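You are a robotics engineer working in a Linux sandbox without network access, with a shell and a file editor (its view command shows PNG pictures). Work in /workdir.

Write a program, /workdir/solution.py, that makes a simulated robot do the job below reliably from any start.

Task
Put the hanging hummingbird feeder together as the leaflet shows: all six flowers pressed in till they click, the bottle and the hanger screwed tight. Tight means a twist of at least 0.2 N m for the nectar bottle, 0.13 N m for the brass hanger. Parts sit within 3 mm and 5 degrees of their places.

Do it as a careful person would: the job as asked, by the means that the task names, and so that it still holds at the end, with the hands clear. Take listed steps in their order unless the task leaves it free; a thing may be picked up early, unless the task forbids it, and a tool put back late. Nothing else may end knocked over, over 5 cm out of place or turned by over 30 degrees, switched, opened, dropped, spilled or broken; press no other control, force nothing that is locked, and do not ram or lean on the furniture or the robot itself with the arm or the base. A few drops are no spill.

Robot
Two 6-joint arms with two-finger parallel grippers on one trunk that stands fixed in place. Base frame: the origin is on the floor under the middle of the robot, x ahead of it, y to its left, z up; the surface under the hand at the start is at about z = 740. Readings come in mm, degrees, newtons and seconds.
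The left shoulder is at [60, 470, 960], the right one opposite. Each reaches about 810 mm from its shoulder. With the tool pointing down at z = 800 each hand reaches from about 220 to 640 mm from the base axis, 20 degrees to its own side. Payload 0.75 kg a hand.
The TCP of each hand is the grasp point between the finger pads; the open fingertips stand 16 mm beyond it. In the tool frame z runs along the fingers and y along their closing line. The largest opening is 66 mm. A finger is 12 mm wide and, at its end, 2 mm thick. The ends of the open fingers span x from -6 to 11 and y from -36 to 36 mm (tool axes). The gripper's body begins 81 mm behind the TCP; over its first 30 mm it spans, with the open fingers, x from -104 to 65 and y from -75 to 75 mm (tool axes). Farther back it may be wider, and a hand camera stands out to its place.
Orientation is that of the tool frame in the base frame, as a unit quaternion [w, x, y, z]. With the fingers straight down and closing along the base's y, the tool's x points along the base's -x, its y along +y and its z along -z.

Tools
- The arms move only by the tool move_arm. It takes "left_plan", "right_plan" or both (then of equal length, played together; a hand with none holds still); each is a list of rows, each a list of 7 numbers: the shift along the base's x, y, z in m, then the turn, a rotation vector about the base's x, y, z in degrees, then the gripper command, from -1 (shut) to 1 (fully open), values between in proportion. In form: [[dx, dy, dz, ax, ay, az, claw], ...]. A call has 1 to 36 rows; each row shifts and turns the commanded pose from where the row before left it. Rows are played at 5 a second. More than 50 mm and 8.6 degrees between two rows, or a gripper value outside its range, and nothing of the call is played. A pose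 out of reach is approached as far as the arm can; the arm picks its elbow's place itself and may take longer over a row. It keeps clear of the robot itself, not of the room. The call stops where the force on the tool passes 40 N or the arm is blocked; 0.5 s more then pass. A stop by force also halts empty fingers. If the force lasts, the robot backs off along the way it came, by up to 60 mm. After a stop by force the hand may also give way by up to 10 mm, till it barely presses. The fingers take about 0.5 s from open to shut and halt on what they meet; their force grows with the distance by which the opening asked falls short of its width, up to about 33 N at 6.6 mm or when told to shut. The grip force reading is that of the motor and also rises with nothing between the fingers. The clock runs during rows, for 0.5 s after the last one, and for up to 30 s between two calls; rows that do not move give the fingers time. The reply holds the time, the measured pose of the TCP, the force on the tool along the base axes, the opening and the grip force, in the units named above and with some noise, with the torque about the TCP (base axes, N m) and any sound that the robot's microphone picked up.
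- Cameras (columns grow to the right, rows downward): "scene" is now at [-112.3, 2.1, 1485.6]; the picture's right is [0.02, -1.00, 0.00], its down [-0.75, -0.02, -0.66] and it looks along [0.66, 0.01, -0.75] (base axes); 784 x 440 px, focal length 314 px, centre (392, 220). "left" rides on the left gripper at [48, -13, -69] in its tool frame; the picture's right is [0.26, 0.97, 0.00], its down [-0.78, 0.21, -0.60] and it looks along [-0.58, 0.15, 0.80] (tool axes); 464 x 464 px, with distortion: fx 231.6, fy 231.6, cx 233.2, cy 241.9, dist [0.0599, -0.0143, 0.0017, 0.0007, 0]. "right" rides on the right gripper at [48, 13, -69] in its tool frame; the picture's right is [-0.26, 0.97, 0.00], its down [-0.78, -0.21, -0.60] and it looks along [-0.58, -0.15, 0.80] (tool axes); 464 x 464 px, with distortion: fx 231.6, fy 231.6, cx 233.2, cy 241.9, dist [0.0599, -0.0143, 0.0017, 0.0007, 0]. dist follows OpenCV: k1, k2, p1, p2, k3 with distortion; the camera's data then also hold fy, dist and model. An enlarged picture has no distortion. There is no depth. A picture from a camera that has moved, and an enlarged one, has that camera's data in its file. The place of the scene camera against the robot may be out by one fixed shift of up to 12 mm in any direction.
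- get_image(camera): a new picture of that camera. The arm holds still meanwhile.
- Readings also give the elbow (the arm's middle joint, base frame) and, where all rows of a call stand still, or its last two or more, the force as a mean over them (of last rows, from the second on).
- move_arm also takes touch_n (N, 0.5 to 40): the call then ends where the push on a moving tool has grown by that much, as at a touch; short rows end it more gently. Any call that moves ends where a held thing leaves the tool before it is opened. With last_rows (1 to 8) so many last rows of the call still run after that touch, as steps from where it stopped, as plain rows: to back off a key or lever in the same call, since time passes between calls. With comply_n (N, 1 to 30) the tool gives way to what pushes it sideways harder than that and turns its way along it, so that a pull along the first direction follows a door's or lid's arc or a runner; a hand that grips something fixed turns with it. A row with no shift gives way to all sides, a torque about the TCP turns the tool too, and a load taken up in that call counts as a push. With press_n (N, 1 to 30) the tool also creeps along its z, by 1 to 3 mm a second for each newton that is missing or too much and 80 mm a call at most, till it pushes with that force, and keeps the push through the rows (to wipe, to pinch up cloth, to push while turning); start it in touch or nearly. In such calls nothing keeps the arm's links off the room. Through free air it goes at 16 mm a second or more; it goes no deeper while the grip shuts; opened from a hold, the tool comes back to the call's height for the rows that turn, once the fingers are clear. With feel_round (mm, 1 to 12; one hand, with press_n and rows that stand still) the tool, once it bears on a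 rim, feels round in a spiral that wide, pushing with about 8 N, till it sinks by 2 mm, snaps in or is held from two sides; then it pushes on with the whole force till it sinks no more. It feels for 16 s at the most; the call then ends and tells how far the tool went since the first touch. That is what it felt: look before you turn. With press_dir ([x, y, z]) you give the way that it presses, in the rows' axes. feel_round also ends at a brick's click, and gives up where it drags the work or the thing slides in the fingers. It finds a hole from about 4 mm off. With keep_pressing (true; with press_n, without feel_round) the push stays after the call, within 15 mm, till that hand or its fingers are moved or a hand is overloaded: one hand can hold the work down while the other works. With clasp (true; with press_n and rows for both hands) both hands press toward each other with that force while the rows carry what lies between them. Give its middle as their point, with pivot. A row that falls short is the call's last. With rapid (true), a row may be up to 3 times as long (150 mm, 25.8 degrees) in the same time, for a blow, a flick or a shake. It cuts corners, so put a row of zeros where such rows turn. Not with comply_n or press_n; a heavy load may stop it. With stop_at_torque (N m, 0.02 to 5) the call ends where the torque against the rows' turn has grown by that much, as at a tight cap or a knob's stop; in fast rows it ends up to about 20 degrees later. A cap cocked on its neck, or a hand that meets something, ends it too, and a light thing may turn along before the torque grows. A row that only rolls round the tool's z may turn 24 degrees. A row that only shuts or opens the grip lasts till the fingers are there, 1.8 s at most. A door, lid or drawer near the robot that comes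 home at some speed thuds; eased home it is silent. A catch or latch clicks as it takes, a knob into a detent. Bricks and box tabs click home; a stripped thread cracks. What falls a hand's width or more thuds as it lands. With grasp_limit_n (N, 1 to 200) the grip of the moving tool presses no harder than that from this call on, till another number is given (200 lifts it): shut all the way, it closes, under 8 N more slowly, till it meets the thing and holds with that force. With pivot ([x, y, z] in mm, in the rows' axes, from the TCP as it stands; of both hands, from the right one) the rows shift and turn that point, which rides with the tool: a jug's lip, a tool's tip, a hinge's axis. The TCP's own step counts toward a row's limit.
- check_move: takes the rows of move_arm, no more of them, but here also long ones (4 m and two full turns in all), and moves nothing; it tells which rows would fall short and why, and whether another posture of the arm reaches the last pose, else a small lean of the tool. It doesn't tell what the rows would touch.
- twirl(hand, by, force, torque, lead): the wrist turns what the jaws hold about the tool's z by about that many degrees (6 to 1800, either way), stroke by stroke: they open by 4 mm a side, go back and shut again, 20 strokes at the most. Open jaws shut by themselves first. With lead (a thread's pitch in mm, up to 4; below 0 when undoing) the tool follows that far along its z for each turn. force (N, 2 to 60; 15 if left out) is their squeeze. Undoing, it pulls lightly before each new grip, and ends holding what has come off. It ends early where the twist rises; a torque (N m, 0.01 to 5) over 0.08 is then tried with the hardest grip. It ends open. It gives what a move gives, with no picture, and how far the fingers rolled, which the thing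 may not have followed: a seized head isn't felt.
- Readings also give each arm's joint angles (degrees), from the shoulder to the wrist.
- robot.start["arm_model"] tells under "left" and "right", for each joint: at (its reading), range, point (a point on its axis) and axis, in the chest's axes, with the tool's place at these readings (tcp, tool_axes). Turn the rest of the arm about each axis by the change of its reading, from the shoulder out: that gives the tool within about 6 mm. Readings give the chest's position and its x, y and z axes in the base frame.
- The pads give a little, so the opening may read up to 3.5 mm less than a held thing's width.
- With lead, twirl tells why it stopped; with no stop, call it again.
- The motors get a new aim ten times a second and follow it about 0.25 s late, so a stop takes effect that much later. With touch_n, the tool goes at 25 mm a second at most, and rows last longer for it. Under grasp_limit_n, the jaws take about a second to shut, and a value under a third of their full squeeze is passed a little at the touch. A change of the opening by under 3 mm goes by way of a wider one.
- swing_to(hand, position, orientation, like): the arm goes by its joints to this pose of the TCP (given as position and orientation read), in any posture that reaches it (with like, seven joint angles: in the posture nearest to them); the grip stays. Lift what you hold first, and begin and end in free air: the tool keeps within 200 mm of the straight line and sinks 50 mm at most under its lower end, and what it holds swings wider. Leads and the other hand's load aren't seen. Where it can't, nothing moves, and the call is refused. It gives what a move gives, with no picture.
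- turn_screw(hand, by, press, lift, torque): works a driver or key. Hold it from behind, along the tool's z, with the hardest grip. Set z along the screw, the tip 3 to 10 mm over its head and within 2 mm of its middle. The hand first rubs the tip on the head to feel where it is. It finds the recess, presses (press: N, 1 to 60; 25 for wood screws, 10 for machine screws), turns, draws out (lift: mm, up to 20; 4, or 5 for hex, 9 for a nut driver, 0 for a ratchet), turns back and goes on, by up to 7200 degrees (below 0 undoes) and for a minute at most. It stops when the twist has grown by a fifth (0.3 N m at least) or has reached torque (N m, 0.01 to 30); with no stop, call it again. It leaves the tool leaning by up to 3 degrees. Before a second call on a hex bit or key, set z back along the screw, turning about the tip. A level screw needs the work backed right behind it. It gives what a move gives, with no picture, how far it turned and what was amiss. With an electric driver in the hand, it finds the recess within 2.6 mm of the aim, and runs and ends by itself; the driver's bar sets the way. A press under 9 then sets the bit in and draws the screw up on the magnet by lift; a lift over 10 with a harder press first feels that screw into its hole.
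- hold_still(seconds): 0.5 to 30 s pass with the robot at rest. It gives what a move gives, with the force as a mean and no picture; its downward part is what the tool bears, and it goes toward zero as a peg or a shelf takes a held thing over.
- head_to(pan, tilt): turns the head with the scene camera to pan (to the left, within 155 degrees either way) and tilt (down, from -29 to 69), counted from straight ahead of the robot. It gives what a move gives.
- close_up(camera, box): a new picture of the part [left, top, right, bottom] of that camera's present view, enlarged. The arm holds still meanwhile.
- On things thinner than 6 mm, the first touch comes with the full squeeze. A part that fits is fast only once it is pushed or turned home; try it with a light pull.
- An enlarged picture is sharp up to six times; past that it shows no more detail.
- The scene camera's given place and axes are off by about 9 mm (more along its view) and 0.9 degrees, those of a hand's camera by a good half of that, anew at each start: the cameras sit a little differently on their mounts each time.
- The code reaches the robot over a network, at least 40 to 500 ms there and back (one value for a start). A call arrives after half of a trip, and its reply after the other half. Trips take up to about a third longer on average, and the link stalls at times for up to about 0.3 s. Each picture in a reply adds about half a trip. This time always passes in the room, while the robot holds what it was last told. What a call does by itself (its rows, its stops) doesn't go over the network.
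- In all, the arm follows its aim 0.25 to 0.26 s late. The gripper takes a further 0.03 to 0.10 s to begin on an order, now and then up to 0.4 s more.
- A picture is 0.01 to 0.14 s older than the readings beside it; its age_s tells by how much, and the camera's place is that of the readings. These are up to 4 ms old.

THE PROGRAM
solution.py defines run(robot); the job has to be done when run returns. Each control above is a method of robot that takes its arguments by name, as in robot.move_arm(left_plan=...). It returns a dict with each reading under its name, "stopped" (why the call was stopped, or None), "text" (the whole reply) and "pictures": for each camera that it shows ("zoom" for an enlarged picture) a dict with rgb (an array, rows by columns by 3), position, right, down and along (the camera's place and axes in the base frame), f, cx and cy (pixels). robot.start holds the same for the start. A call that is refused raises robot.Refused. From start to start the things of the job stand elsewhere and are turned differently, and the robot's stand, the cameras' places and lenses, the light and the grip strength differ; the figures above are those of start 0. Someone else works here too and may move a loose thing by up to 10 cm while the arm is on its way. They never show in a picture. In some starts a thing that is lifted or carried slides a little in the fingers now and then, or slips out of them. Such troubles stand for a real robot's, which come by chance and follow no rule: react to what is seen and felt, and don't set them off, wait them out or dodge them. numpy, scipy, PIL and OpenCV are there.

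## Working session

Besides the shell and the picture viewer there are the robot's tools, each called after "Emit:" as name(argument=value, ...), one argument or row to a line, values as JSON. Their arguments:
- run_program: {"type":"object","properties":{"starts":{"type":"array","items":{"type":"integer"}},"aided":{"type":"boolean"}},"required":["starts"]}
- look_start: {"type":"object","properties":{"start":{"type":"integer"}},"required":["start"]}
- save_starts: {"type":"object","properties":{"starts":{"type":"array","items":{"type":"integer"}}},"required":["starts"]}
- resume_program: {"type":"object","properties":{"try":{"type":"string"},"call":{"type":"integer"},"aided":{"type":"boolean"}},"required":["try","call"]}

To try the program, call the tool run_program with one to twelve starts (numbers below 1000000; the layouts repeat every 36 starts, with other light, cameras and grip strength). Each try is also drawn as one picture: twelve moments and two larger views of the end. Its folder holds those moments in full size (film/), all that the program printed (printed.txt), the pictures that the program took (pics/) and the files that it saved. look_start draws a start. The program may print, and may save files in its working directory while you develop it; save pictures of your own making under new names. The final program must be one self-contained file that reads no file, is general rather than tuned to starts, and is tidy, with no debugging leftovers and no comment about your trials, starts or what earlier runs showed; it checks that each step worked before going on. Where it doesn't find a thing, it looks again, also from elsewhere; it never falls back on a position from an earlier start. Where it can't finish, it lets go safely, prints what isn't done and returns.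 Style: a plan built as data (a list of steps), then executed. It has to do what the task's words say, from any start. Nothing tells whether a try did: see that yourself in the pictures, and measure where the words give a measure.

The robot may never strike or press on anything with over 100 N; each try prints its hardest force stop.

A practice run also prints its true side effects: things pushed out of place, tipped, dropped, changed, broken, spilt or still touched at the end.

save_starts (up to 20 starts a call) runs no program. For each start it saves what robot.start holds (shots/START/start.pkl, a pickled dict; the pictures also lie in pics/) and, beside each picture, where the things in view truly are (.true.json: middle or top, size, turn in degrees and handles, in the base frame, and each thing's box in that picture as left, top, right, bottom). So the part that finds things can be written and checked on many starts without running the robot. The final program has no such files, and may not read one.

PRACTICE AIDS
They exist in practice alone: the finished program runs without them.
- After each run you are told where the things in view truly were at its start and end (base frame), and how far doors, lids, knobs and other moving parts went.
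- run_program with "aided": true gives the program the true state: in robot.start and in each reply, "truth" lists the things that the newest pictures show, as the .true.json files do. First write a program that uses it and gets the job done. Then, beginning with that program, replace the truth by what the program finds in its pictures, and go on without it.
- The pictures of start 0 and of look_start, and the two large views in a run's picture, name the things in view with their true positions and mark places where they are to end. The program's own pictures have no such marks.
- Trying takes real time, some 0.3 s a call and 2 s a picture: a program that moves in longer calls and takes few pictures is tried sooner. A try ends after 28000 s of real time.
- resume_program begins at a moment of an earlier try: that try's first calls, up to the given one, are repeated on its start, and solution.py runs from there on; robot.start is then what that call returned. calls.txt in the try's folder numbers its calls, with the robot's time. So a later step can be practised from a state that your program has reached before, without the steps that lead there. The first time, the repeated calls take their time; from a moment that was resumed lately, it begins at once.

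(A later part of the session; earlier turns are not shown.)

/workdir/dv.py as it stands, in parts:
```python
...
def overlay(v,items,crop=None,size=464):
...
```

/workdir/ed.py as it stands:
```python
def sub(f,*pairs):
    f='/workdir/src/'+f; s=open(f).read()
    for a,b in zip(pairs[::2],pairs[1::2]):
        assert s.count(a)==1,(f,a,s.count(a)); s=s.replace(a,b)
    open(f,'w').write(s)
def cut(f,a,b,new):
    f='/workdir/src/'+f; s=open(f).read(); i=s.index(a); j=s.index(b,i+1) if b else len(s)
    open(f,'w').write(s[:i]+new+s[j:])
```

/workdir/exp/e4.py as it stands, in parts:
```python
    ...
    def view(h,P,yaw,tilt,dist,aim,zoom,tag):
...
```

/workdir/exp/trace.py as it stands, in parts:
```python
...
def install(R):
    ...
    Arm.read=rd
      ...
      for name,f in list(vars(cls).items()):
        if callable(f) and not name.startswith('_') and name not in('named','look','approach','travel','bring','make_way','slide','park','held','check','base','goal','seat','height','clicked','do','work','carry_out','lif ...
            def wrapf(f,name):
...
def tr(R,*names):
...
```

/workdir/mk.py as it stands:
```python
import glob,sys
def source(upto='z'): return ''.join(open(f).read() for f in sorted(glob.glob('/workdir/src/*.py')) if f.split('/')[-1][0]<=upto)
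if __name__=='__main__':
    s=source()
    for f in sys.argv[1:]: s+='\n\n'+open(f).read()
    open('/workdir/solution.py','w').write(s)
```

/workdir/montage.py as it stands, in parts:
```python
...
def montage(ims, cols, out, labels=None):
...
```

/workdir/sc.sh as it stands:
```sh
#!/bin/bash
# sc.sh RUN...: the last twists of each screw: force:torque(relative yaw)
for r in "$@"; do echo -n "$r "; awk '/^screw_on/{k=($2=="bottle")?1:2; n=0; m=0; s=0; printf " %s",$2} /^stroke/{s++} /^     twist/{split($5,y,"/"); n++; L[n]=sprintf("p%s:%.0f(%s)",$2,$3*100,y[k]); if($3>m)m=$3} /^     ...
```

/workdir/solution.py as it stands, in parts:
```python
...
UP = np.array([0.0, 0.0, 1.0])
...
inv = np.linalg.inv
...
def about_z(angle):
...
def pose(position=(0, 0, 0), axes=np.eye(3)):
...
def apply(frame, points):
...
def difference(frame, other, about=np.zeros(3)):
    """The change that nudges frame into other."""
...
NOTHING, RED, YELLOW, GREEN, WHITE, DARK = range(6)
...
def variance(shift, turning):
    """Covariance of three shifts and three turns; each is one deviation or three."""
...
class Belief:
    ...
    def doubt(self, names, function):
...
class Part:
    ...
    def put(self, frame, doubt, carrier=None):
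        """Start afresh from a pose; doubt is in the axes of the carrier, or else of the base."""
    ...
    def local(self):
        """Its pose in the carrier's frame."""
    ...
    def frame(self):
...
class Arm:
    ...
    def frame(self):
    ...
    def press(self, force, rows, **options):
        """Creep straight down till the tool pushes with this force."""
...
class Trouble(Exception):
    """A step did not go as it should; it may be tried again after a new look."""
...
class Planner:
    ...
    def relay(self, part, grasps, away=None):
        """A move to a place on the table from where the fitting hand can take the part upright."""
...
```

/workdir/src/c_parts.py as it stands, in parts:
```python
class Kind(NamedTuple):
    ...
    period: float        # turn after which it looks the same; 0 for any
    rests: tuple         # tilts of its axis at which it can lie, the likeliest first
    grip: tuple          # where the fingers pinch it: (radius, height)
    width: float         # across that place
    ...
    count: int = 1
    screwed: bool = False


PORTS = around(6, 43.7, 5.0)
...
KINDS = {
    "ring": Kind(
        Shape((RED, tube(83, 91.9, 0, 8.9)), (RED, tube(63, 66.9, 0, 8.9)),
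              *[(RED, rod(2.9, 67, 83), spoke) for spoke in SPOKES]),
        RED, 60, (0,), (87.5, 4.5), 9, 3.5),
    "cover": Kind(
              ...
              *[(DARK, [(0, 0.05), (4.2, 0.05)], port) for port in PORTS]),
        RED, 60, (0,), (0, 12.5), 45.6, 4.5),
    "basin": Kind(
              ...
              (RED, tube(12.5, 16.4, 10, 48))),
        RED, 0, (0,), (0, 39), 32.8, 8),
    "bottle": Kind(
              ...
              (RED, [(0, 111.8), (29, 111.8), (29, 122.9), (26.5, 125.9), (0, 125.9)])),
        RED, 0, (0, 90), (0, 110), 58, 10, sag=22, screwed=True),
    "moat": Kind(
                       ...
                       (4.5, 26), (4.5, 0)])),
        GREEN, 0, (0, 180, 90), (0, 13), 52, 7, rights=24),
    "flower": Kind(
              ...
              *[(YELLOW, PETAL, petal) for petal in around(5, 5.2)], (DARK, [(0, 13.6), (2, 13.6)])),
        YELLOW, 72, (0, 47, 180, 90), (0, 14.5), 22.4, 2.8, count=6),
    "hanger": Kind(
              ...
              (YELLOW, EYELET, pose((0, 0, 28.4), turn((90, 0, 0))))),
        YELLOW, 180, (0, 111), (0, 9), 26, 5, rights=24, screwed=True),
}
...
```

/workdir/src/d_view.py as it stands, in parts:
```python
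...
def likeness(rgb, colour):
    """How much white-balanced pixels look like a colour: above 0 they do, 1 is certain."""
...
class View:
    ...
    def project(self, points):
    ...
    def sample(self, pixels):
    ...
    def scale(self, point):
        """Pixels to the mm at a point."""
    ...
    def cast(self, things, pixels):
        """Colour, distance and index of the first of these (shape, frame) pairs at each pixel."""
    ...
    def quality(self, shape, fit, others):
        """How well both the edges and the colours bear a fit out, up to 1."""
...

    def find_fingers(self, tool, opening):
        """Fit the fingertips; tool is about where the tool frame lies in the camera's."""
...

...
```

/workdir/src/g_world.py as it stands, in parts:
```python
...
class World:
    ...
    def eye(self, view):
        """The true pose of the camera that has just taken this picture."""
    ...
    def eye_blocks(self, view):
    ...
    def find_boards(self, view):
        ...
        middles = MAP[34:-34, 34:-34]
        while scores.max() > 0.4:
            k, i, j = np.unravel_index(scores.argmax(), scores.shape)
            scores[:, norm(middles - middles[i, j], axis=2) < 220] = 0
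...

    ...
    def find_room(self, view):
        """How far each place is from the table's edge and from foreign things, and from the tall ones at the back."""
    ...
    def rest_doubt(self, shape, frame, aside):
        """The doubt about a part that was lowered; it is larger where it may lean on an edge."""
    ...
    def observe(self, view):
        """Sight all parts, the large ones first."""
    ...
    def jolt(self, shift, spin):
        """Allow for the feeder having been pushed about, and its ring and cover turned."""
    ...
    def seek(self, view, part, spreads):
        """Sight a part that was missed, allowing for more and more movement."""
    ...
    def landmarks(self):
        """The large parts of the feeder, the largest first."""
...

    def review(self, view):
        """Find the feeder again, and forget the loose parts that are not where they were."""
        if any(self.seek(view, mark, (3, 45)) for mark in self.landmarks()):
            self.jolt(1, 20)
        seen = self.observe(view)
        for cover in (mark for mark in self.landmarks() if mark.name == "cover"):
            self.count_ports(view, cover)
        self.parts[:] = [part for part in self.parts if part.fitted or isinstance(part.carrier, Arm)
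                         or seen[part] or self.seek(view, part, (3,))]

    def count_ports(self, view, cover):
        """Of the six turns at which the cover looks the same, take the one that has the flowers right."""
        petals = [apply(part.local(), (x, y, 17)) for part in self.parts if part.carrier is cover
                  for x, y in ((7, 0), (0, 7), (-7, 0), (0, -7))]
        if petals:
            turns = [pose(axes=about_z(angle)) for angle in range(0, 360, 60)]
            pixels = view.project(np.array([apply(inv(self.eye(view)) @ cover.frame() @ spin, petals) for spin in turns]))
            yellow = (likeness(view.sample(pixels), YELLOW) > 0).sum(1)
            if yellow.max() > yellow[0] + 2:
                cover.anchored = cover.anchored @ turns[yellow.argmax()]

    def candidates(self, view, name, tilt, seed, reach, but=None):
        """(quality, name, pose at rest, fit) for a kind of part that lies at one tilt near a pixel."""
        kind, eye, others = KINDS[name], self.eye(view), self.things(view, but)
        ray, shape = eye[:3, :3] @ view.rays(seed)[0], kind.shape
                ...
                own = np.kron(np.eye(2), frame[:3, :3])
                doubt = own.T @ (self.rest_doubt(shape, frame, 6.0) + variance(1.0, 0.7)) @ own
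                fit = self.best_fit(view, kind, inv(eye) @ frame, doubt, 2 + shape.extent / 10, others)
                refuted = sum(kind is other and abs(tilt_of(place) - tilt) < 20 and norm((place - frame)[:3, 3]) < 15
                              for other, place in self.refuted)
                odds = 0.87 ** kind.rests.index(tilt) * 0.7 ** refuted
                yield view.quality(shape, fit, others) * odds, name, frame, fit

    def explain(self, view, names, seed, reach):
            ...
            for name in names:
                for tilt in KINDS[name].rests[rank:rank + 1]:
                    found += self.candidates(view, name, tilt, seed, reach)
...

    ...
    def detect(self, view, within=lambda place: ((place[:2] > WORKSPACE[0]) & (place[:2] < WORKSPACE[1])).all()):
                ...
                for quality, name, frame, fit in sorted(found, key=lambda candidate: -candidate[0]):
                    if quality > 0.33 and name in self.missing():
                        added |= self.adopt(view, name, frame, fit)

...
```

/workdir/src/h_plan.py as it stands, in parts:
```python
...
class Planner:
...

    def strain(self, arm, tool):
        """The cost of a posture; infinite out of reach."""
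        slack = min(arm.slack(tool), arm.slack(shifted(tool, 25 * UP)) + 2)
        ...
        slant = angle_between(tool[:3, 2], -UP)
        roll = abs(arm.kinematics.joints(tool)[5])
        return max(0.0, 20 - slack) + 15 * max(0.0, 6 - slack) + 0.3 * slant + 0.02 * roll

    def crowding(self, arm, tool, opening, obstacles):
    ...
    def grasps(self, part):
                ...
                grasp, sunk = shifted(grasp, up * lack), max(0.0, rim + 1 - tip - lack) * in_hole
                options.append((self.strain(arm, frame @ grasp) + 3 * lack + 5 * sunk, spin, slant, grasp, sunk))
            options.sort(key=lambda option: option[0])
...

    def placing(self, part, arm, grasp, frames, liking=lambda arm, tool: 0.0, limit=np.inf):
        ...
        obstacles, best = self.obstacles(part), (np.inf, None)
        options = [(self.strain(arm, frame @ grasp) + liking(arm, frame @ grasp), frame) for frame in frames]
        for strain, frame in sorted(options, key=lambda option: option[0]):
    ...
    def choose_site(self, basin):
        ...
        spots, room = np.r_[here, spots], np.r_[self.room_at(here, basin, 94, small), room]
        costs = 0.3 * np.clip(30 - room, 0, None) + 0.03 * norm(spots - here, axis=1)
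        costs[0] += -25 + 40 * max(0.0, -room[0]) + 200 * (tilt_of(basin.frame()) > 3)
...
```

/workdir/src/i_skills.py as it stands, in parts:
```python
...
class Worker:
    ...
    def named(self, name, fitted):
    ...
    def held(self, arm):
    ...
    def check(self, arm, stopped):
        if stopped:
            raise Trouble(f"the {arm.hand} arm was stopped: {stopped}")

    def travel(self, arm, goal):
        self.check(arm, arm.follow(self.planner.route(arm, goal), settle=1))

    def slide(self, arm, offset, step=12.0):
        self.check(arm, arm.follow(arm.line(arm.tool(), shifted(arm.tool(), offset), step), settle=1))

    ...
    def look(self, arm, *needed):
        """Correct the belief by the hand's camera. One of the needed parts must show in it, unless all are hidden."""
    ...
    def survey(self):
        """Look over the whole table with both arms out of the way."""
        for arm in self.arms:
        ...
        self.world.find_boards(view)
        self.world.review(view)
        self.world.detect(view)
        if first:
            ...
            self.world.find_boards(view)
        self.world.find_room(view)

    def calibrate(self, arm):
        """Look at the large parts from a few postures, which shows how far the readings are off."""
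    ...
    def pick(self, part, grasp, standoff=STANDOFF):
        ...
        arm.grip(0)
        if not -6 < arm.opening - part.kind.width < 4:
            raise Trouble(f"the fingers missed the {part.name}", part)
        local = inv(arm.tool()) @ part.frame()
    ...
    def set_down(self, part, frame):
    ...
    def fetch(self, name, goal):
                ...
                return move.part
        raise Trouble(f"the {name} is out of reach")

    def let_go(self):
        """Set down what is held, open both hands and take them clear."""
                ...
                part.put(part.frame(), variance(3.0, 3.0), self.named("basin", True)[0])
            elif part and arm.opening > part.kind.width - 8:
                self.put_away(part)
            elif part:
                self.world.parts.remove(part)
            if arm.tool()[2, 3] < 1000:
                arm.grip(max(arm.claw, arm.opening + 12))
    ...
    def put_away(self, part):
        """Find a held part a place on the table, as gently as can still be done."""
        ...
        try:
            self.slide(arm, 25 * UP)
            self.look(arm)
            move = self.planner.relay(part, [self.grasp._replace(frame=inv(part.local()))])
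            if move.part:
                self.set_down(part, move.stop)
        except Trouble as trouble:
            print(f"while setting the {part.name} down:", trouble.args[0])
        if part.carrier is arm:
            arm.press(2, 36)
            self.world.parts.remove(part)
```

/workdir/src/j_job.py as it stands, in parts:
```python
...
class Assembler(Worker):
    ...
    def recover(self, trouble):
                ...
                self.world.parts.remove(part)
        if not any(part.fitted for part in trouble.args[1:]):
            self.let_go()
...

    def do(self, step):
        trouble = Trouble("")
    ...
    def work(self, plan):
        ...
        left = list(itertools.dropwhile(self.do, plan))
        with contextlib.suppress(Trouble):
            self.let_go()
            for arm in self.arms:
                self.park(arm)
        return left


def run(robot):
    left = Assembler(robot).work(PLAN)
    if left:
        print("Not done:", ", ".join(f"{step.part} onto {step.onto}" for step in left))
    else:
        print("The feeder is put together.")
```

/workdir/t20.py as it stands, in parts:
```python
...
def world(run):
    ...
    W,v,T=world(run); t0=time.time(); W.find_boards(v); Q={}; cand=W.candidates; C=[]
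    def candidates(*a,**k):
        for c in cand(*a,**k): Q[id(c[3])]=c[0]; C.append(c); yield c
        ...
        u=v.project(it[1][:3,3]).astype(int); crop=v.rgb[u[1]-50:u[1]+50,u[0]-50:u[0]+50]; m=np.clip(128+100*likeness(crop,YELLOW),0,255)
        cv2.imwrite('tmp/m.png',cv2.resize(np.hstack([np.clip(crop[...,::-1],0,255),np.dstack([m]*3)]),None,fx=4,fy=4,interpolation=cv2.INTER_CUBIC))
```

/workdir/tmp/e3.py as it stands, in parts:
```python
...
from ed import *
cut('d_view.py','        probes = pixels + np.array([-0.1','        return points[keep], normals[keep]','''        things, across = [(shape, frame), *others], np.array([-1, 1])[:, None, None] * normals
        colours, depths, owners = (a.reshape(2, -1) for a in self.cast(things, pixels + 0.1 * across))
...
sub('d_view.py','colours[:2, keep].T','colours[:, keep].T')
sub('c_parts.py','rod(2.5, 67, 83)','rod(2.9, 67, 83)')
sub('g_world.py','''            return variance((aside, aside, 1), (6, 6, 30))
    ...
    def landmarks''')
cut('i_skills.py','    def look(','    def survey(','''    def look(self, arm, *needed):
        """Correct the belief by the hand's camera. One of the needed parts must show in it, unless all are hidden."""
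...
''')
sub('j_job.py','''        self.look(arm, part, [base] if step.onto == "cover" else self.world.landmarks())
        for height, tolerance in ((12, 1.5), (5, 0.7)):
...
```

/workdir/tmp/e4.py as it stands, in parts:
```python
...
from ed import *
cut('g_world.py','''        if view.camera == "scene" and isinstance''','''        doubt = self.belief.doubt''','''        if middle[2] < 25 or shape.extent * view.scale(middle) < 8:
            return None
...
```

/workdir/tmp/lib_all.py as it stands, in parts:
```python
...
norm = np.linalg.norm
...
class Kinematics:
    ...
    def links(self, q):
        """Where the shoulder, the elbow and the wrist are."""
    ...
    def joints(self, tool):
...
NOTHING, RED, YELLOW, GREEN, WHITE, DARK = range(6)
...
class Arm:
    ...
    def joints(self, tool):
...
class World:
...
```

```bash
cd /workdir && cat > tmp/e.py <<'EOF'
from ed import *
sub('c_parts.py','''    rests: tuple         # tilts of its axis at which it can lie, the likeliest first
''','''    rests: dict          # the odds of each tilt of its axis at which it can lie, the likeliest first
''','RED, 60, (0,), (87.5','RED, 60, {0: 1}, (87.5','RED, 60, (0,), (0, 12.5)','RED, 60, {0: 1}, (0, 12.5)','RED, 0, (0,), (0, 39)','RED, 0, {0: 1}, (0, 39)',
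'RED, 0, (0, 90),','RED, 0, {0: 1, 90: 0.9},','GREEN, 0, (0, 180, 90),','GREEN, 0, {0: 1, 90: 0.65},',
'YELLOW, 72, (0, 47, 180, 90),','YELLOW, 72, {0: 1, 47: 0.9, 180: 0.75, 90: 0.65},','YELLOW, 180, (0, 111),','YELLOW, 180, {0: 1, 111: 0.9},')
sub('g_world.py','''        while scores.max() > 0.4:
''','''        scores[:, middles[..., 0] > 660] = 0
        while scores.max() > 0.4 and len(self.boards) < 2:
''','''                doubt = own.T @ (self.rest_doubt(shape, frame, 6.0) + variance(1.0, 0.7)) @ own
''','''                doubt = own.T @ (self.rest_doubt(shape, frame, 6.0) + variance(1.0, 0.7)) @ own + self.belief.doubt(
                    self.eye_blocks(view), lambda: difference(inv(eye) @ frame, inv(self.eye(view)) @ frame, shape.middle))
''','''                odds = 0.87 ** kind.rests.index(tilt) * 0.7 ** refuted
                yield view.quality(shape, fit, others) * odds, name, frame, fit
''','''                odds = kind.rests[tilt] * 0.7 ** refuted * min(1.0, 1.3 - 2 * view.clutter(kind, fit.frame, others))
                yield view.quality(shape, fit, others) * odds, name, frame, fit
''','KINDS[name].rests[rank:rank + 1]','list(KINDS[name].rests)[rank:rank + 1]','quality > 0.33','quality > 0.3')
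cut('g_world.py','    def review(self, view):','    def candidates(','''    def review(self, view):
        """Forget the loose parts that are not where they were; true if the feeder, if begun, is found."""
        found = any(self.seek(view, mark, (3, 45)) for mark in self.landmarks())
        for cover in (mark for mark in self.landmarks() if found and mark.name == "cover"):
            self.turn_to_flowers(view, cover)
        self.jolt(1, 20 * found)
        seen = self.observe(view)
        self.parts[:] = [part for part in self.parts if part.fitted or isinstance(part.carrier, Arm)
                         or seen[part] or self.seek(view, part, (3,))]
        return found or not self.landmarks()

    def turn_to_flowers(self, view, cover):
        """Give the cover the turn at which the flowers in it lie on yellow."""
        petals = [apply(part.local(), (x, y, 17)) for part in self.parts if part.carrier is cover
                  for x, y in ((7, 0), (0, 7), (-7, 0), (0, -7))]
        if petals:
            turns = [pose(axes=about_z(angle)) for angle in range(0, 360, 4)]
            pixels = view.project(np.array([apply(inv(self.eye(view)) @ cover.frame() @ spin, petals) for spin in turns]))
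            yellow = ndimage.gaussian_filter1d((likeness(view.sample(pixels), YELLOW) > 0).sum(1) * 1.0, 1, mode="wrap")
            if yellow.max() > yellow[0] + 2:
                cover.anchored = cover.local() @ turns[yellow.argmax()]
                cover.put(cover.carrier.frame() @ cover.anchored, variance((0.4, 0.4, 0.1), (0.05, 0.05, 4)), cover.carrier)

''')
sub('g_world.py','''                cover.anchored = cover.local() @ turns[yellow.argmax()]
                cover.put(cover.carrier.frame() @ cover.anchored, variance''','''                cover.put(cover.frame() @ turns[yellow.argmax()], variance''')
sub('d_view.py','''    def find_fingers(self, tool, opening):''','''    def clutter(self, kind, frame, others):
        """The share of a small part's surroundings that has its colour and is no known part: cloth or leaves."""
        if kind.colour == RED:
            return 0.0
        middle = apply(frame, kind.shape.middle)
        circle = np.array([about_z(angle)[:2, 0] for angle in range(0, 360, 10)]) * self.scale(middle)
        pixels = np.array([self.project(middle) + circle * (kind.shape.extent + gap) for gap in (4, 9, 14, 19)])
        alike = np.maximum(*(likeness(self.sample(pixels), colour) for colour in (YELLOW, GREEN))).ravel() > -0.5
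        return np.mean(alike & (self.cast(others, pixels)[2] < 0))

    def find_fingers(self, tool, opening):''')
sub('i_skills.py','''            raise Trouble(f"the {arm.hand} arm was stopped: {stopped}")
''','''            raise Trouble(f"the {arm.hand} arm was stopped: {stopped}")
        if (part := self.held(arm)) and not self.grips(arm, part):
            raise Trouble(f"the {part.name} has slipped out of the fingers")

    def grips(self, arm, part):
        return -6 < arm.opening - part.kind.width < 4
''','''        if not -6 < arm.opening - part.kind.width < 4:
''','''        if not self.grips(arm, part):
''','''        """Look over the whole table with both arms out of the way."""''','''        """Look over the whole table with both arms out of the way; false if the feeder is not to be seen."""''',
'''        self.world.review(view)
''','''        found = self.world.review(view)
''','''        self.world.find_room(view)
''','''        self.world.find_room(view)
        return found
''','''        raise Trouble(f"the {name} is out of reach")''','''        raise Trouble(f"the {name} is out of reach", *self.named(name, False))''',
'''            elif part and arm.opening > part.kind.width - 8:
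                self.put_away(part)
            elif part:
                self.world.parts.remove(part)
''','''            elif part:
                self.put_away(part)
''','''        try:
            self.slide(arm, 25 * UP)
            self.look(arm)
            move = self.planner.relay(part, [self.grasp._replace(frame=inv(part.local()))])
            if move.part:
                self.set_down(part, move.stop)
        except Trouble as trouble:
            print(f"while setting the {part.name} down:", trouble.args[0])
        if part.carrier is arm:
            arm.press(2, 36)
            self.world.parts.remove(part)
''','''        with contextlib.suppress(Trouble):
            self.check(arm, None)
            self.slide(arm, 25 * UP)
            self.look(arm)
            move = self.planner.relay(part, [self.grasp._replace(frame=inv(part.local()))])
            if move.part:
                self.set_down(part, move.stop)
        if part.carrier is arm:
            self.world.parts.remove(part)
            if arm.opening > 2:
                arm.press(2, 36)
''')
cut('j_job.py','        if not any(part.fitted for part in trouble.args[1:]):','    def do(self, step):','''        if not (any(part.fitted for part in trouble.args[1:]) and self.survey()):
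            self.let_go()
            if not self.survey() and len(self.world.landmarks()) == 1:
                self.world.parts.remove(*self.world.landmarks())

''')
EOF
PYTHONPATH=. python3 tmp/e.py; cat > exp/lift.py <<'EOF'
def run(robot):
    def show(r): print(r['left_position'],r['left_joint angles'],r['left_force'],r['stopped'])
    show(robot.start)
    for k in range(6):
        r=robot.move_arm(left_plan=[[0,0,.006,0,0,0,-1]]*2+[[0,0,0,0,0,0,-1]]*2); show(r)
    r=robot.move_arm(left_plan=[[0,0,.02,0,0,0,-1]]*3+[[0,0,0,0,0,0,-1]]*2); show(r)
    r=robot.move_arm(left_plan=[[-.012,.007,0,0,0,0,-1]]*5+[[0,0,0,0,0,0,-1]]*2); show(r)
EOF
python3 -c "import dv"; cp exp/lift.py solution.py; python3 t20.py 026_3 026_12 026_0
```

```text
026_start3 2 boards ['hanger'] cov89 bot86 rin79 bas65 moa86 flo93 flo92 flo91 flo90 flo89 flo87 15s
026_start12 2 boards [] cov91 bas47 bot37 rin82 moa74 flo90 flo89 flo88 flo84 flo81 han71 flo69 19s
026_start0 2 boards [] cov93 bot89 bas77 rin76 moa73 flo95 flo92 flo91 flo91 flo87 flo85 han69 14s
```

Emit:
resume_program(
  try="026_start0",
  call=34,
  aided=true,
)

```text
start 0: the program ran to its end; ended at 105 s after 8 calls; force stops 0; side effects: feeder basin is still touched; picture: runs/027_start0/film.png
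truly, at the start (base frame, mm): feeder basin middle [573.0, 163.0, 764.0], turned 83.0 degrees; perch ring middle [468.0, 419.0, 763.0], turned -66.0 degrees; feeder cover middle [384.0, 26.0, 757.0], turned 88.0 degrees; ant moat middle [673.0, -162.0, 753.0], turned 109.0 degrees; feeder flower middle [368.0, 146.0, 749.0], turned 33.0 degrees; feeder flower middle [331.0, -237.0, 749.0], turned -9.0 degrees; feeder flower middle [427.0, -122.0, 758.0], turned -4.0 degrees; feeder flower middle [288.0, -191.0, 749.0], turned -166.0 degrees; feeder flower middle [427.0, -78.0, 758.0], turned 158.0 degrees; feeder flower middle [453.0, -271.0, 749.0], turned -78.0 degrees; nectar bottle middle [511.0, -120.0, 830.0], turned -3.0 degrees; brass hanger middle [675.0, -80.0, 761.0], turned -23.0 degrees; right feeder parts board middle [460.0, -105.0, 752.0], turned -90.0 degrees
truly, at the end (base frame, mm): feeder basin middle [547.0, 180.0, 799.0], turned 83.0 degrees; perch ring middle [468.0, 419.0, 763.0], turned -66.0 degrees; feeder cover middle [384.0, 26.0, 757.0], turned 88.0 degrees; ant moat middle [673.0, -162.0, 753.0], turned 109.0 degrees; feeder flower middle [368.0, 146.0, 749.0], turned 33.0 degrees; feeder flower middle [331.0, -237.0, 749.0], turned -9.0 degrees; feeder flower middle [427.0, -122.0, 758.0], turned -4.0 degrees; feeder flower middle [288.0, -191.0, 749.0], turned -166.0 degrees; feeder flower middle [427.0, -78.0, 758.0], turned 158.0 degrees; feeder flower middle [453.0, -271.0, 749.0], turned -78.0 degrees; nectar bottle middle [511.0, -120.0, 830.0], turned -3.0 degrees; brass hanger middle [675.0, -80.0, 761.0], turned -23.0 degrees; left feeder parts board middle [468.0, 419.0, 749.0], turned -66.0 degrees; feeder leaflet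 middle [867.0, 184.0, 873.0], turned -75.0 degrees; right feeder parts board middle [460.0, -105.0, 752.0], turned -90.0 degrees
[575.9, 165.8, 788.3] [30.2, 54.3, 0.0, 55.6, 1.0, 58.9, 5.7] [-2.5, 0.9, 4.7] None
[575.6, 166.6, 788.2] [30.2, 54.3, 0.0, 55.6, 0.9, 59.2, 5.8] [2.0, -3.0, -0.3] None
[571.0, 169.8, 788.3] [30.2, 54.3, 0.0, 55.3, 0.7, 61.3, 5.9] [-2.0, 0.8, -5.7] None
[568.3, 171.4, 790.0] [30.2, 54.3, 0.0, 54.9, 0.7, 62.8, 6.0] [-1.3, 0.0, -7.1] None
[568.2, 171.7, 797.2] [30.2, 54.0, 0.0, 54.1, 0.7, 64.4, 6.1] [0.3, 0.2, -7.1] None
[568.9, 171.4, 808.3] [30.2, 53.4, 0.0, 52.9, 0.7, 66.1, 6.1] [-0.9, -0.5, -7.7] None
[569.9, 170.9, 820.6] [30.2, 52.7, 0.0, 52.0, 0.7, 67.8, 6.1] [1.1, 0.4, -7.2] None
[571.8, 170.6, 860.6] [30.1, 53.0, 0.0, 43.5, 0.7, 77.9, 6.2] [5.5, -3.3, -8.9] None
[552.8, 180.6, 823.1] [30.2, 52.5, 0.0, 51.4, 0.7, 74.3, 6.2] [-5.2, 2.8, -4.6] stopped in row 3 (left hand): the arm was blocked; the commanded pose is now the measured one
```

```bash
cd /workdir && cat > tmp/e.py <<'EOF'
from ed import *
sub('c_parts.py','''    screwed: bool = False
''','''    screwed: bool = False
    heavy: bool = False
''','(0, 39), 32.8, 8),','(0, 39), 32.8, 8, heavy=True),')
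sub('h_plan.py','''    def strain(self, arm, tool):
        """The cost of a posture; infinite out of reach."""''','''    def strain(self, arm, tool, kind):
        """The cost of a posture; infinite out of reach. The shoulder lifts a heavy part only with the wrist near."""''',
'''        roll = abs(arm.kinematics.joints(tool)[5])
        return max(0.0, 20 - slack) + 15 * max(0.0, 6 - slack) + 0.3 * slant + 0.02 * roll
''','''        q = arm.kinematics.joints(tool)
        shoulder, _, wrist = arm.kinematics.links(q)
        stretch = kind.heavy * max(0.0, norm((wrist - shoulder)[:2]) - 480)
        return max(0.0, 20 - slack) + 15 * max(0.0, 6 - slack) + 0.3 * slant + 0.02 * abs(q[5]) + 0.8 * stretch
''','self.strain(arm, frame @ grasp) + 3 * lack','self.strain(arm, frame @ grasp, kind) + 3 * lack','self.strain(arm, frame @ grasp) + liking','self.strain(arm, frame @ grasp, part.kind) + liking',
'0.03 * norm(spots - here, axis=1)','0.1 * norm(spots - here, axis=1)')
EOF
PYTHONPATH=. python3 tmp/e.py; cat > t21.py <<'EOF'
from t20 import *
W,v,T=world('026_start12'); W.find_boards(v); t=[t for t in T if 'bottle' in t['name']][0]; ims=[]
for seed,r,a in W.patches(v,RED,lambda p:norm(p[:2]-t['centre'][:2])<70):
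  for q in W.candidates(v,'bottle',90,seed,r+4):
    it=(KINDS['bottle'].shape,q[3].frame); print(r,a,q[0],q[3].support); ims.append(overlay(v,[it],it,300))
k=v.rgb
for c in (WHITE,RED): v.rgb=np.dstack([np.clip(128+100*likeness(k,c),0,255)]*3); ims.append(overlay(v,[],it,300))
montage(ims,4,'tmp/m.png')
EOF
python3 t21.py; python3 t7.py 0 | cut -c1-100
```

```text
29.0059723791303 750.9538416128755 0.37471856432519485 0.7025641025641025
29.0059723791303 750.9538416128755 0.3650186437616952 0.689119170984456
21.851233605395674 336.90735495073574 0.18245791312337187 0.42021276595744683
21.851233605395674 336.90735495073574 0.1690730652339899 0.39267015706806285
0 [573. 163.] l [469. 194.] bas:l-44(52) rin:l0(3) cov:l0(18) flo:l0(5) flo:l-24(52) FLO:r-34(18)>47
```

View /workdir/tmp/m.png

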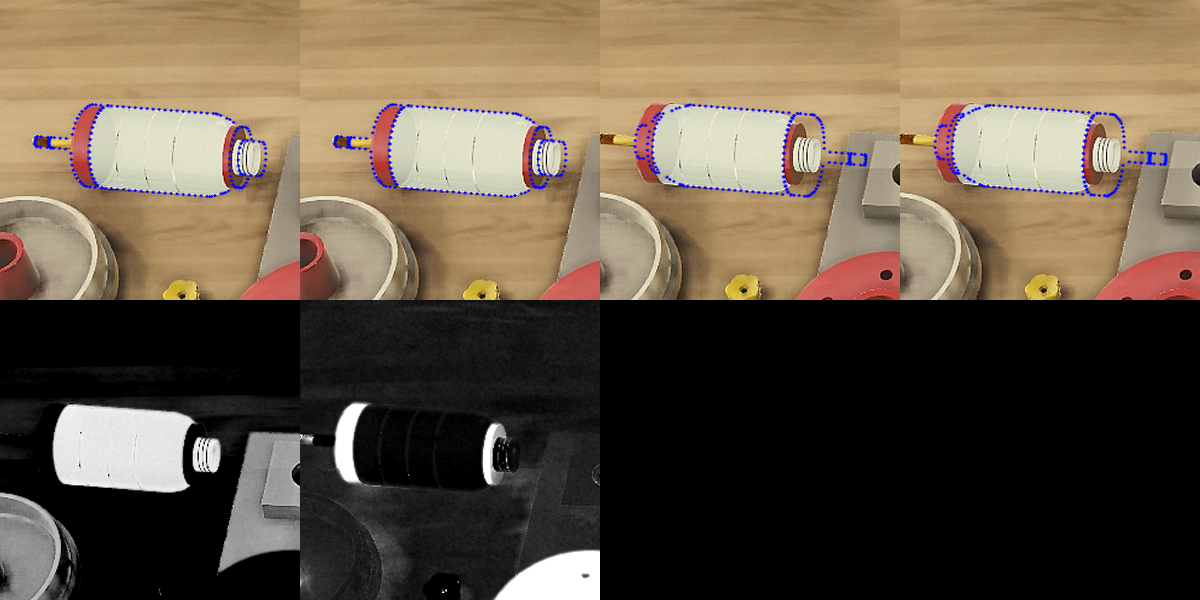

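```bash
cd /workdir && sed -i 's/RED, 0, {0: 1, 90: 0.9},/RED, 0, {0: 1, 90: 1},/' src/c_parts.py && sed -i 's/quality > 0.3 /quality > 0.28 /' src/g_world.py && sed -i "s/'held','check'/'held','grips','check'/" exp/trace.py && python3 mk.py exp/trace.py exp/full.py && python3 -m pyflakes solution.py | head
```

```text
python3.13: No module named pyflakes
```

Emit:
run_program(
  starts=[0,3,8,2,4,6,9,11],
  aided=true,
)

```text
start 0: the program ran to its end; ended at 642 s after 300 calls; force stops 0; side effects: none; picture: runs/028_start0/film.png
truly, at the start (base frame, mm): feeder basin middle [573.0, 163.0, 764.0], turned 83.0 degrees; perch ring middle [468.0, 419.0, 763.0], turned -66.0 degrees; feeder cover middle [384.0, 26.0, 757.0], turned 88.0 degrees; ant moat middle [673.0, -162.0, 753.0], turned 109.0 degrees; feeder flower middle [368.0, 146.0, 749.0], turned 33.0 degrees; feeder flower middle [331.0, -237.0, 749.0], turned -9.0 degrees; feeder flower middle [427.0, -122.0, 758.0], turned -4.0 degrees; feeder flower middle [288.0, -191.0, 749.0], turned -166.0 degrees; feeder flower middle [427.0, -78.0, 758.0], turned 158.0 degrees; feeder flower middle [453.0, -271.0, 749.0], turned -78.0 degrees; nectar bottle middle [511.0, -120.0, 830.0], turned -3.0 degrees; brass hanger middle [675.0, -80.0, 761.0], turned -23.0 degrees; right feeder parts board middle [460.0, -105.0, 752.0], turned -90.0 degrees
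truly, at the end (base frame, mm): feeder basin middle [463.0, 194.0, 764.0], turned 89.0 degrees; perch ring middle [463.0, 195.0, 756.0], turned -101.0 degrees; feeder cover middle [462.0, 194.0, 781.0], turned 109.0 degrees; ant moat middle [673.0, -162.0, 753.0], turned 109.0 degrees; feeder flower middle [448.0, 236.0, 776.0], turned 25.0 degrees; feeder flower middle [331.0, -237.0, 749.0], turned -9.0 degrees; feeder flower middle [437.0, 159.0, 786.0], turned 103.0 degrees; feeder flower middle [288.0, -191.0, 749.0], turned -166.0 degrees; feeder flower middle [419.0, 202.0, 776.0], turned 22.0 degrees; feeder flower middle [453.0, -271.0, 749.0], turned -78.0 degrees; nectar bottle middle [511.0, -120.0, 830.0], turned -3.0 degrees; brass hanger middle [675.0, -80.0, 761.0], turned -23.0 degrees; left feeder parts board middle [468.0, 419.0, 749.0], turned -66.0 degrees
flower onto cover: the flower is not where it was
flower onto cover: the flower does not sit in its place
flower onto cover: the flower is not where it was
flower onto cover: the flower is not where it was
flower onto cover: the fingers missed the flower

start 3: the program ran to its end; ended at 1084 s after 520 calls; force stops 0; side effects: none; picture: runs/028_start3/film.png
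truly, at the start (base frame, mm): feeder basin middle [429.0, 295.0, 764.0], turned -100.0 degrees; perch ring middle [349.0, 539.0, 763.0], turned -84.0 degrees; feeder cover middle [290.0, 101.0, 758.0], turned -112.0 degrees; ant moat middle [590.0, 33.0, 753.0], turned -21.0 degrees; feeder flower middle [294.0, -176.0, 749.0], turned -90.0 degrees; feeder flower middle [415.0, 138.0, 749.0], turned 90.0 degrees; feeder flower middle [386.0, -20.0, 758.0], turned -175.0 degrees; feeder flower middle [465.0, 128.0, 749.0], turned -138.0 degrees; feeder flower middle [284.0, 212.0, 749.0], turned -159.0 degrees; feeder flower middle [321.0, -14.0, 758.0], turned -159.0 degrees; nectar bottle middle [407.0, -85.0, 830.0], turned -49.0 degrees; brass hanger middle [532.0, -104.0, 750.0], turned -84.0 degrees; right feeder parts board middle [360.0, -5.0, 752.0], turned -90.0 degrees; left feeder parts board middle [349.0, 539.0, 749.0], turned -84.0 degrees; feeder leaflet middle [763.0, 209.0, 873.0], turned -85.0 degrees
truly, at the end (base frame, mm): feeder basin middle [431.0, 278.0, 764.0], turned -159.0 degrees; perch ring middle [430.0, 276.0, 756.0], turned -179.0 degrees; feeder cover middle [432.0, 278.0, 781.0], turned -130.0 degrees; ant moat middle [431.0, 278.0, 913.0], turned 140.0 degrees; feeder flower middle [389.0, 286.0, 776.0], turned 132.0 degrees; feeder flower middle [447.0, 237.0, 776.0], turned -150.0 degrees; feeder flower middle [404.0, 244.0, 776.0], turned -10.0 degrees; feeder flower middle [417.0, 319.0, 776.0], turned 168.0 degrees; feeder flower middle [476.0, 270.0, 776.0], turned -161.0 degrees; nectar bottle middle [431.0, 278.0, 858.0], turned 49.0 degrees; brass hanger middle [532.0, -104.0, 750.0], turned -84.0 degrees; left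 feeder parts board middle [349.0, 539.0, 749.0], turned -84.0 degrees
hanger onto bottle: the hanger is out of reach
hanger onto bottle: the hanger is out of reach
hanger onto bottle: the hanger is out of reach
hanger onto bottle: the hanger is out of reach
hanger onto bottle: the hanger is not where it was

start 8: the program ran to its end; ended at 1674 s after 680 calls; force stops 0; side effects: none; picture: runs/028_start8/film.png
truly, at the start (base frame, mm): feeder basin middle [432.0, 111.0, 764.0], turned 170.0 degrees; perch ring middle [517.0, 333.0, 763.0], turned -91.0 degrees; feeder cover middle [404.0, -155.0, 758.0], turned -90.0 degrees; ant moat middle [518.0, -246.0, 762.0], turned -169.0 degrees; feeder flower middle [618.0, -248.0, 749.0], turned -131.0 degrees; feeder flower middle [326.0, -346.0, 749.0], turned 94.0 degrees; feeder flower middle [297.0, 33.0, 749.0], turned 148.0 degrees; feeder flower middle [393.0, -351.0, 749.0], turned 82.0 degrees; feeder flower middle [467.0, -340.0, 749.0], turned 41.0 degrees; feeder flower middle [302.0, -240.0, 749.0], turned 121.0 degrees; nectar bottle middle [628.0, -137.0, 821.0], turned -45.0 degrees; brass hanger middle [416.0, -25.0, 761.0], turned 163.0 degrees; right feeder parts board middle [460.0, -205.0, 752.0], turned -90.0 degrees; left feeder parts board middle [517.0, 333.0, 749.0], turned -91.0 degrees
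truly, at the end (base frame, mm): feeder basin middle [425.0, 102.0, 764.0], turned 154.0 degrees; perch ring middle [425.0, 101.0, 756.0], turned -137.0 degrees; feeder cover middle [424.0, 102.0, 781.0], turned -168.0 degrees; ant moat middle [424.0, 102.0, 913.0], turned -81.0 degrees; feeder flower middle [395.0, 135.0, 776.0], turned 38.0 degrees; feeder flower middle [453.0, 69.0, 776.0], turned -99.0 degrees; feeder flower middle [467.0, 111.0, 776.0], turned 44.0 degrees; feeder flower middle [410.0, 60.0, 776.0], turned 53.0 degrees; feeder flower middle [381.0, 93.0, 776.0], turned 8.0 degrees; feeder flower middle [438.0, 144.0, 776.0], turned 89.0 degrees; nectar bottle middle [425.0, 102.0, 858.0], turned 90.0 degrees; brass hanger middle [425.0, 102.0, 947.0], turned -37.0 degrees
flower onto cover: the fingers missed the flower

start 2: the program ran to its end; ended at 1553 s after 728 calls; force stops 0; side effects: none; picture: runs/028_start2/film.png
truly, at the start (base frame, mm): feeder basin middle [492.0, 288.0, 764.0], turned -83.0 degrees; perch ring middle [449.0, 523.0, 763.0], turned -80.0 degrees; feeder cover middle [362.0, 48.0, 758.0], turned -111.0 degrees; ant moat middle [659.0, 202.0, 753.0], turned -173.0 degrees; feeder flower middle [372.0, 215.0, 749.0], turned -168.0 degrees; feeder flower middle [332.0, 226.0, 749.0], turned 3.0 degrees; feeder flower middle [487.0, -200.0, 749.0], turned -84.0 degrees; feeder flower middle [358.0, -199.0, 749.0], turned 85.0 degrees; feeder flower middle [636.0, 123.0, 749.0], turned -112.0 degrees; feeder flower middle [510.0, -134.0, 749.0], turned 178.0 degrees; nectar bottle middle [534.0, 150.0, 821.0], turned -144.0 degrees; brass hanger middle [478.0, -9.0, 770.0], turned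 -47.0 degrees; right feeder parts board middle [460.0, -5.0, 752.0], turned -90.0 degrees; left feeder parts board middle [449.0, 523.0, 749.0], turned -80.0 degrees
truly, at the end (base frame, mm): feeder basin middle [498.0, 281.0, 764.0], turned -133.0 degrees; perch ring middle [499.0, 280.0, 756.0], turned -156.0 degrees; feeder cover middle [497.0, 280.0, 781.0], turned -127.0 degrees; ant moat middle [497.0, 281.0, 913.0], turned 119.0 degrees; feeder flower middle [481.0, 321.0, 776.0], turned 158.0 degrees; feeder flower middle [454.0, 286.0, 776.0], turned 29.0 degrees; feeder flower middle [514.0, 240.0, 776.0], turned -179.0 degrees; feeder flower middle [524.0, 315.0, 776.0], turned -8.0 degrees; feeder flower middle [471.0, 245.0, 776.0], turned -158.0 degrees; nectar bottle middle [498.0, 281.0, 858.0], turned -63.0 degrees; brass hanger middle [498.0, 281.0, 947.0], turned -52.0 degrees; left feeder parts board middle [449.0, 523.0, 749.0], turned -80.0 degrees
flower onto cover: the flower is not where it was
flower onto cover: the fingers missed the flower
flower onto cover: the fingers missed the flower
flower onto cover: the flower is not where it was
hanger onto bottle: the hanger does not sit in its place

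start 4: the program ran to its end; ended at 1310 s after 640 calls; force stops 0; side effects: none; picture: runs/028_start4/film.png
truly, at the start (base frame, mm): feeder basin middle [432.0, 295.0, 764.0], turned -173.0 degrees; perch ring middle [363.0, 568.0, 763.0], turned -91.0 degrees; feeder cover middle [304.0, 45.0, 758.0], turned -90.0 degrees; ant moat middle [486.0, 143.0, 753.0], turned -84.0 degrees; feeder flower middle [537.0, -72.0, 749.0], turned -25.0 degrees; feeder flower middle [241.0, -136.0, 749.0], turned 16.0 degrees; feeder flower middle [392.0, -162.0, 749.0], turned 50.0 degrees; feeder flower middle [267.0, -182.0, 749.0], turned 17.0 degrees; feeder flower middle [255.0, 232.0, 749.0], turned 173.0 degrees; feeder flower middle [234.0, 178.0, 749.0], turned 89.0 degrees; nectar bottle middle [402.0, -91.0, 830.0], turned 24.0 degrees; brass hanger middle [211.0, 50.0, 761.0], turned -65.0 degrees; right feeder parts board middle [360.0, -5.0, 752.0], turned -90.0 degrees; red sock middle [595.0, -203.0, 748.0], its own corners (two of the hem, then the upper outer ends) [[453.0, -171.0, 752.0], [589.0, -269.0, 748.0], [746.0, -191.0, 751.0], [718.0, -143.0, 756.0]], the middle of its top edge [566.0, -199.0, 746.0], 100% lying open; red sock middle [594.0, -199.0, 742.0], its own corners (two of the hem, then the upper outer ends) [[452.0, -167.0, 744.0], [589.0, -266.0, 742.0], [747.0, -188.0, 743.0], [717.0, -136.0, 745.0]], the middle of its top edge [566.0, -195.0, 741.0], 100% lying open
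truly, at the end (base frame, mm): feeder basin middle [429.0, 270.0, 764.0], turned 147.0 degrees; perch ring middle [429.0, 270.0, 756.0], turned -174.0 degrees; feeder cover middle [429.0, 270.0, 781.0], turned -95.0 degrees; ant moat middle [428.0, 270.0, 913.0], turned -46.0 degrees; feeder flower middle [389.0, 251.0, 776.0], turned 78.0 degrees; feeder flower middle [465.0, 245.0, 776.0], turned 126.0 degrees; feeder flower middle [426.0, 226.0, 776.0], turned 178.0 degrees; feeder flower middle [469.0, 289.0, 776.0], turned -41.0 degrees; feeder flower middle [433.0, 314.0, 776.0], turned -106.0 degrees; feeder flower middle [393.0, 295.0, 776.0], turned -133.0 degrees; nectar bottle middle [429.0, 270.0, 858.0], turned 174.0 degrees; brass hanger middle [429.0, 270.0, 947.0], turned -128.0 degrees; left feeder parts board middle [363.0, 568.0, 749.0], turned -91.0 degrees

start 6: the program ran to its end; ended at 565 s after 244 calls; force stops 0; side effects: none; picture: runs/028_start6/film.png
truly, at the start (base frame, mm): feeder basin middle [335.0, 188.0, 764.0], turned 68.0 degrees; perch ring middle [399.0, 470.0, 763.0], turned -96.0 degrees; feeder cover middle [313.0, -12.0, 758.0], turned -50.0 degrees; ant moat middle [624.0, -116.0, 753.0], turned -121.0 degrees; feeder flower middle [589.0, 24.0, 749.0], turned 107.0 degrees; feeder flower middle [501.0, -174.0, 758.0], turned -99.0 degrees; feeder flower middle [377.0, -252.0, 749.0], turned -176.0 degrees; feeder flower middle [550.0, -57.0, 749.0], turned -33.0 degrees; feeder flower middle [555.0, -182.0, 749.0], turned -93.0 degrees; feeder flower middle [545.0, -11.0, 749.0], turned 25.0 degrees; nectar bottle middle [480.0, 164.0, 821.0], turned -20.0 degrees; brass hanger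 middle [490.0, 77.0, 761.0], turned 58.0 degrees; right feeder parts board middle [410.0, -105.0, 752.0], turned -90.0 degrees
truly, at the end (base frame, mm): feeder basin middle [335.0, 188.0, 764.0], turned 68.0 degrees; perch ring middle [336.0, 187.0, 756.0], turned -135.0 degrees; feeder cover middle [335.0, 189.0, 781.0], turned -32.0 degrees; ant moat middle [624.0, -116.0, 753.0], turned -121.0 degrees; feeder flower middle [589.0, 24.0, 749.0], turned 107.0 degrees; feeder flower middle [501.0, -174.0, 758.0], turned -99.0 degrees; feeder flower middle [377.0, -252.0, 749.0], turned -176.0 degrees; feeder flower middle [550.0, -57.0, 749.0], turned -33.0 degrees; feeder flower middle [555.0, -182.0, 749.0], turned -93.0 degrees; feeder flower middle [545.0, -11.0, 749.0], turned 25.0 degrees; nectar bottle middle [480.0, 164.0, 821.0], turned -20.0 degrees; brass hanger middle [490.0, 77.0, 761.0], turned 58.0 degrees; left feeder parts board middle [399.0, 470.0, 749.0], turned -96.0 degrees
cover onto basin: the left arm was stopped: stopped in row 4 (left hand): the held thing left the tool; the commanded pose is now the measured one
cover onto basin: no loose cover is to be seen
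cover onto basin: no loose cover is to be seen
cover onto basin: no loose cover is to be seen
cover onto basin: no loose cover is to be seen

start 9: the program ran to its end; ended at 1245 s after 627 calls; force stops 0; side effects: none; picture: runs/028_start9/film.png
truly, at the start (base frame, mm): feeder basin middle [338.0, 168.0, 764.0], turned 94.0 degrees; perch ring middle [422.0, 409.0, 763.0], turned -90.0 degrees; feeder cover middle [354.0, -105.0, 758.0], turned -90.0 degrees; ant moat middle [272.0, 34.0, 753.0], turned -18.0 degrees; feeder flower middle [498.0, 58.0, 749.0], turned 45.0 degrees; feeder flower middle [470.0, -14.0, 749.0], turned 6.0 degrees; feeder flower middle [580.0, -18.0, 749.0], turned 34.0 degrees; feeder flower middle [492.0, -239.0, 758.0], turned 47.0 degrees; feeder flower middle [562.0, -219.0, 749.0], turned 66.0 degrees; feeder flower middle [364.0, 66.0, 749.0], turned -101.0 degrees; nectar bottle middle [333.0, -313.0, 821.0], turned -170.0 degrees; brass hanger middle [240.0, -73.0, 761.0], turned 147.0 degrees; right feeder parts board middle [410.0, -155.0, 752.0], turned -90.0 degrees; left feeder parts board middle [422.0, 409.0, 749.0], turned -90.0 degrees
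truly, at the end (base frame, mm): feeder basin middle [326.0, 151.0, 764.0], turned 79.0 degrees; perch ring middle [328.0, 150.0, 756.0], turned -149.0 degrees; feeder cover middle [326.0, 151.0, 781.0], turned 90.0 degrees; ant moat middle [326.0, 151.0, 913.0], turned 24.0 degrees; feeder flower middle [364.0, 128.0, 776.0], turned -104.0 degrees; feeder flower middle [364.0, 172.0, 776.0], turned 112.0 degrees; feeder flower middle [326.0, 195.0, 776.0], turned -39.0 degrees; feeder flower middle [288.0, 173.0, 776.0], turned -28.0 degrees; feeder flower middle [288.0, 129.0, 776.0], turned 107.0 degrees; feeder flower middle [326.0, 107.0, 776.0], turned 33.0 degrees; nectar bottle middle [326.0, 151.0, 858.0], turned -13.0 degrees; brass hanger middle [326.0, 151.0, 947.0], turned 28.0 degrees; left feeder parts board middle [422.0, 409.0, 749.0], turned -90.0 degrees

start 11: the program ran to its end; ended at 1189 s after 617 calls; force stops 0; side effects: none; picture: runs/028_start11/film.png
truly, at the start (base frame, mm): feeder basin middle [321.0, 236.0, 764.0], turned -154.0 degrees; perch ring middle [475.0, 488.0, 763.0], turned -92.0 degrees; feeder cover middle [322.0, 24.0, 758.0], turned -19.0 degrees; ant moat middle [537.0, 156.0, 753.0], turned 51.0 degrees; feeder flower middle [438.0, -123.0, 758.0], turned 130.0 degrees; feeder flower middle [308.0, -151.0, 760.0], turned -90.0 degrees; feeder flower middle [435.0, -67.0, 758.0], turned -71.0 degrees; feeder flower middle [432.0, 28.0, 758.0], turned 45.0 degrees; feeder flower middle [254.0, -103.0, 749.0], turned 126.0 degrees; feeder flower middle [355.0, -237.0, 749.0], turned -140.0 degrees; nectar bottle middle [587.0, -61.0, 821.0], turned -31.0 degrees; brass hanger middle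 [477.0, 105.0, 750.0], turned -174.0 degrees; right feeder parts board middle [410.0, -55.0, 752.0], turned -90.0 degrees; left feeder parts board middle [475.0, 488.0, 749.0], turned -92.0 degrees
truly, at the end (base frame, mm): feeder basin middle [323.0, 223.0, 764.0], turned -155.0 degrees; perch ring middle [323.0, 222.0, 756.0], turned -139.0 degrees; feeder cover middle [322.0, 222.0, 781.0], turned -4.0 degrees; ant moat middle [323.0, 223.0, 913.0], turned 40.0 degrees; feeder flower middle [341.0, 183.0, 776.0], turned -51.0 degrees; feeder flower middle [298.0, 186.0, 776.0], turned -5.0 degrees; feeder flower middle [302.0, 262.0, 776.0], turned 125.0 degrees; feeder flower middle [346.0, 259.0, 776.0], turned -44.0 degrees; feeder flower middle [278.0, 225.0, 776.0], turned 43.0 degrees; feeder flower middle [366.0, 220.0, 776.0], turned 116.0 degrees; nectar bottle middle [323.0, 223.0, 858.0], turned 150.0 degrees; brass hanger middle [323.0, 223.0, 947.0], turned 66.0 degrees; left feeder parts board middle [475.0, 488.0, 749.0], turned -92.0 degrees
```

```bash
cd /workdir; cat > tr.sh <<'EOF'
#!/bin/bash
# tr.sh NNN: troubles only
for d in /workdir/runs/$1_start*; do echo "$(basename $d): $(grep '^= \(TROUBLE\|CRASH\|left\)' $d/trace.txt | sed 's/= TROUBLE //; s/the //g; s/ in [a-z_]*:/:/; s/; commanded.*//; s/is not where it was/gone/; s/ arm was stopped.*hand)//' | cut -c1-70 | tr '\n' ';')"; done
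EOF
chmod +x tr.sh; ./tr.sh 028; ./sc.sh 028_8 028_2 028_4 028_9 028_11
```

```text
028_start0: @185: flower gone;@242: flower does not sit in its place;@257: flower gone;@274: flower gone;@295: fingers missed flower;= left ['flower', 'flower', 'flower', 'flower', 'bottle', 'moat', 'han;
028_start11: = left [] cpu 202;
028_start2: @175: flower gone;@196: fingers missed flower;@218: fingers missed flower;@251: flower gone;@695: hanger does not sit in its place;= left [] cpu 296;
028_start3: @444: hanger is out of reach;@454: hanger is out of reach;@474: hanger is out of reach;@487: hanger is out of reach;@515: hanger gone;= left ['hanger'] cpu 225;
028_start4: = left [] cpu 236;
028_start6: @63: left: held thing left tool;@109: no loose cover is to be seen;@153: no loose cover is to be seen;@197: no loose cover is to be seen;@241: no loose cover is to be seen;= left ['cover', 'flower', 'flower', 'flower', 'flower', 'flower', 'fl;
028_start8: @174: fingers missed flower;= left [] cpu 242;
028_start9: = left [] cpu 218;
028_8  bottle 4s max 0.52 p3:4(357) p3:7(326) p3:37(297) p9:52(296) -> 295; hanger 5s max 0.30 p3:5(306) p3:5(274) p3:16(242) p8:30(234) -> 233;
028_2  bottle 4s max 0.48 p3:3(133) p3:5(102) p3:48(73) p9:45(72) -> 71; hanger 5s max 0.41 p3:18(26) p8:6(26) p3:41(13) p8:26(12) -> 12; hanger 1s max 0.42 p3:39(12) p8:42(11) -> 11;
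028_4  bottle 4s max 0.71 p3:3(47) p3:22(27) p9:31(27) p12:71(27) -> 27; hanger 6s max 0.26 p3:4(103) p3:8(72) p8:15(63) p10:26(58) -> 58;
028_9  bottle 4s max 0.41 p3:15(293) p9:22(284) p12:29(277) p15:41(268) -> 268; hanger 5s max 0.38 p3:5(92) p3:6(61) p3:24(47) p8:38(41) -> 41;
028_11  bottle 4s max 0.51 p3:4(15) p3:7(342) p3:30(310) p9:51(305) -> 305; hanger 5s max 0.33 p3:6(343) p3:3(311) p3:24(282) p8:33(276) -> 276;
```

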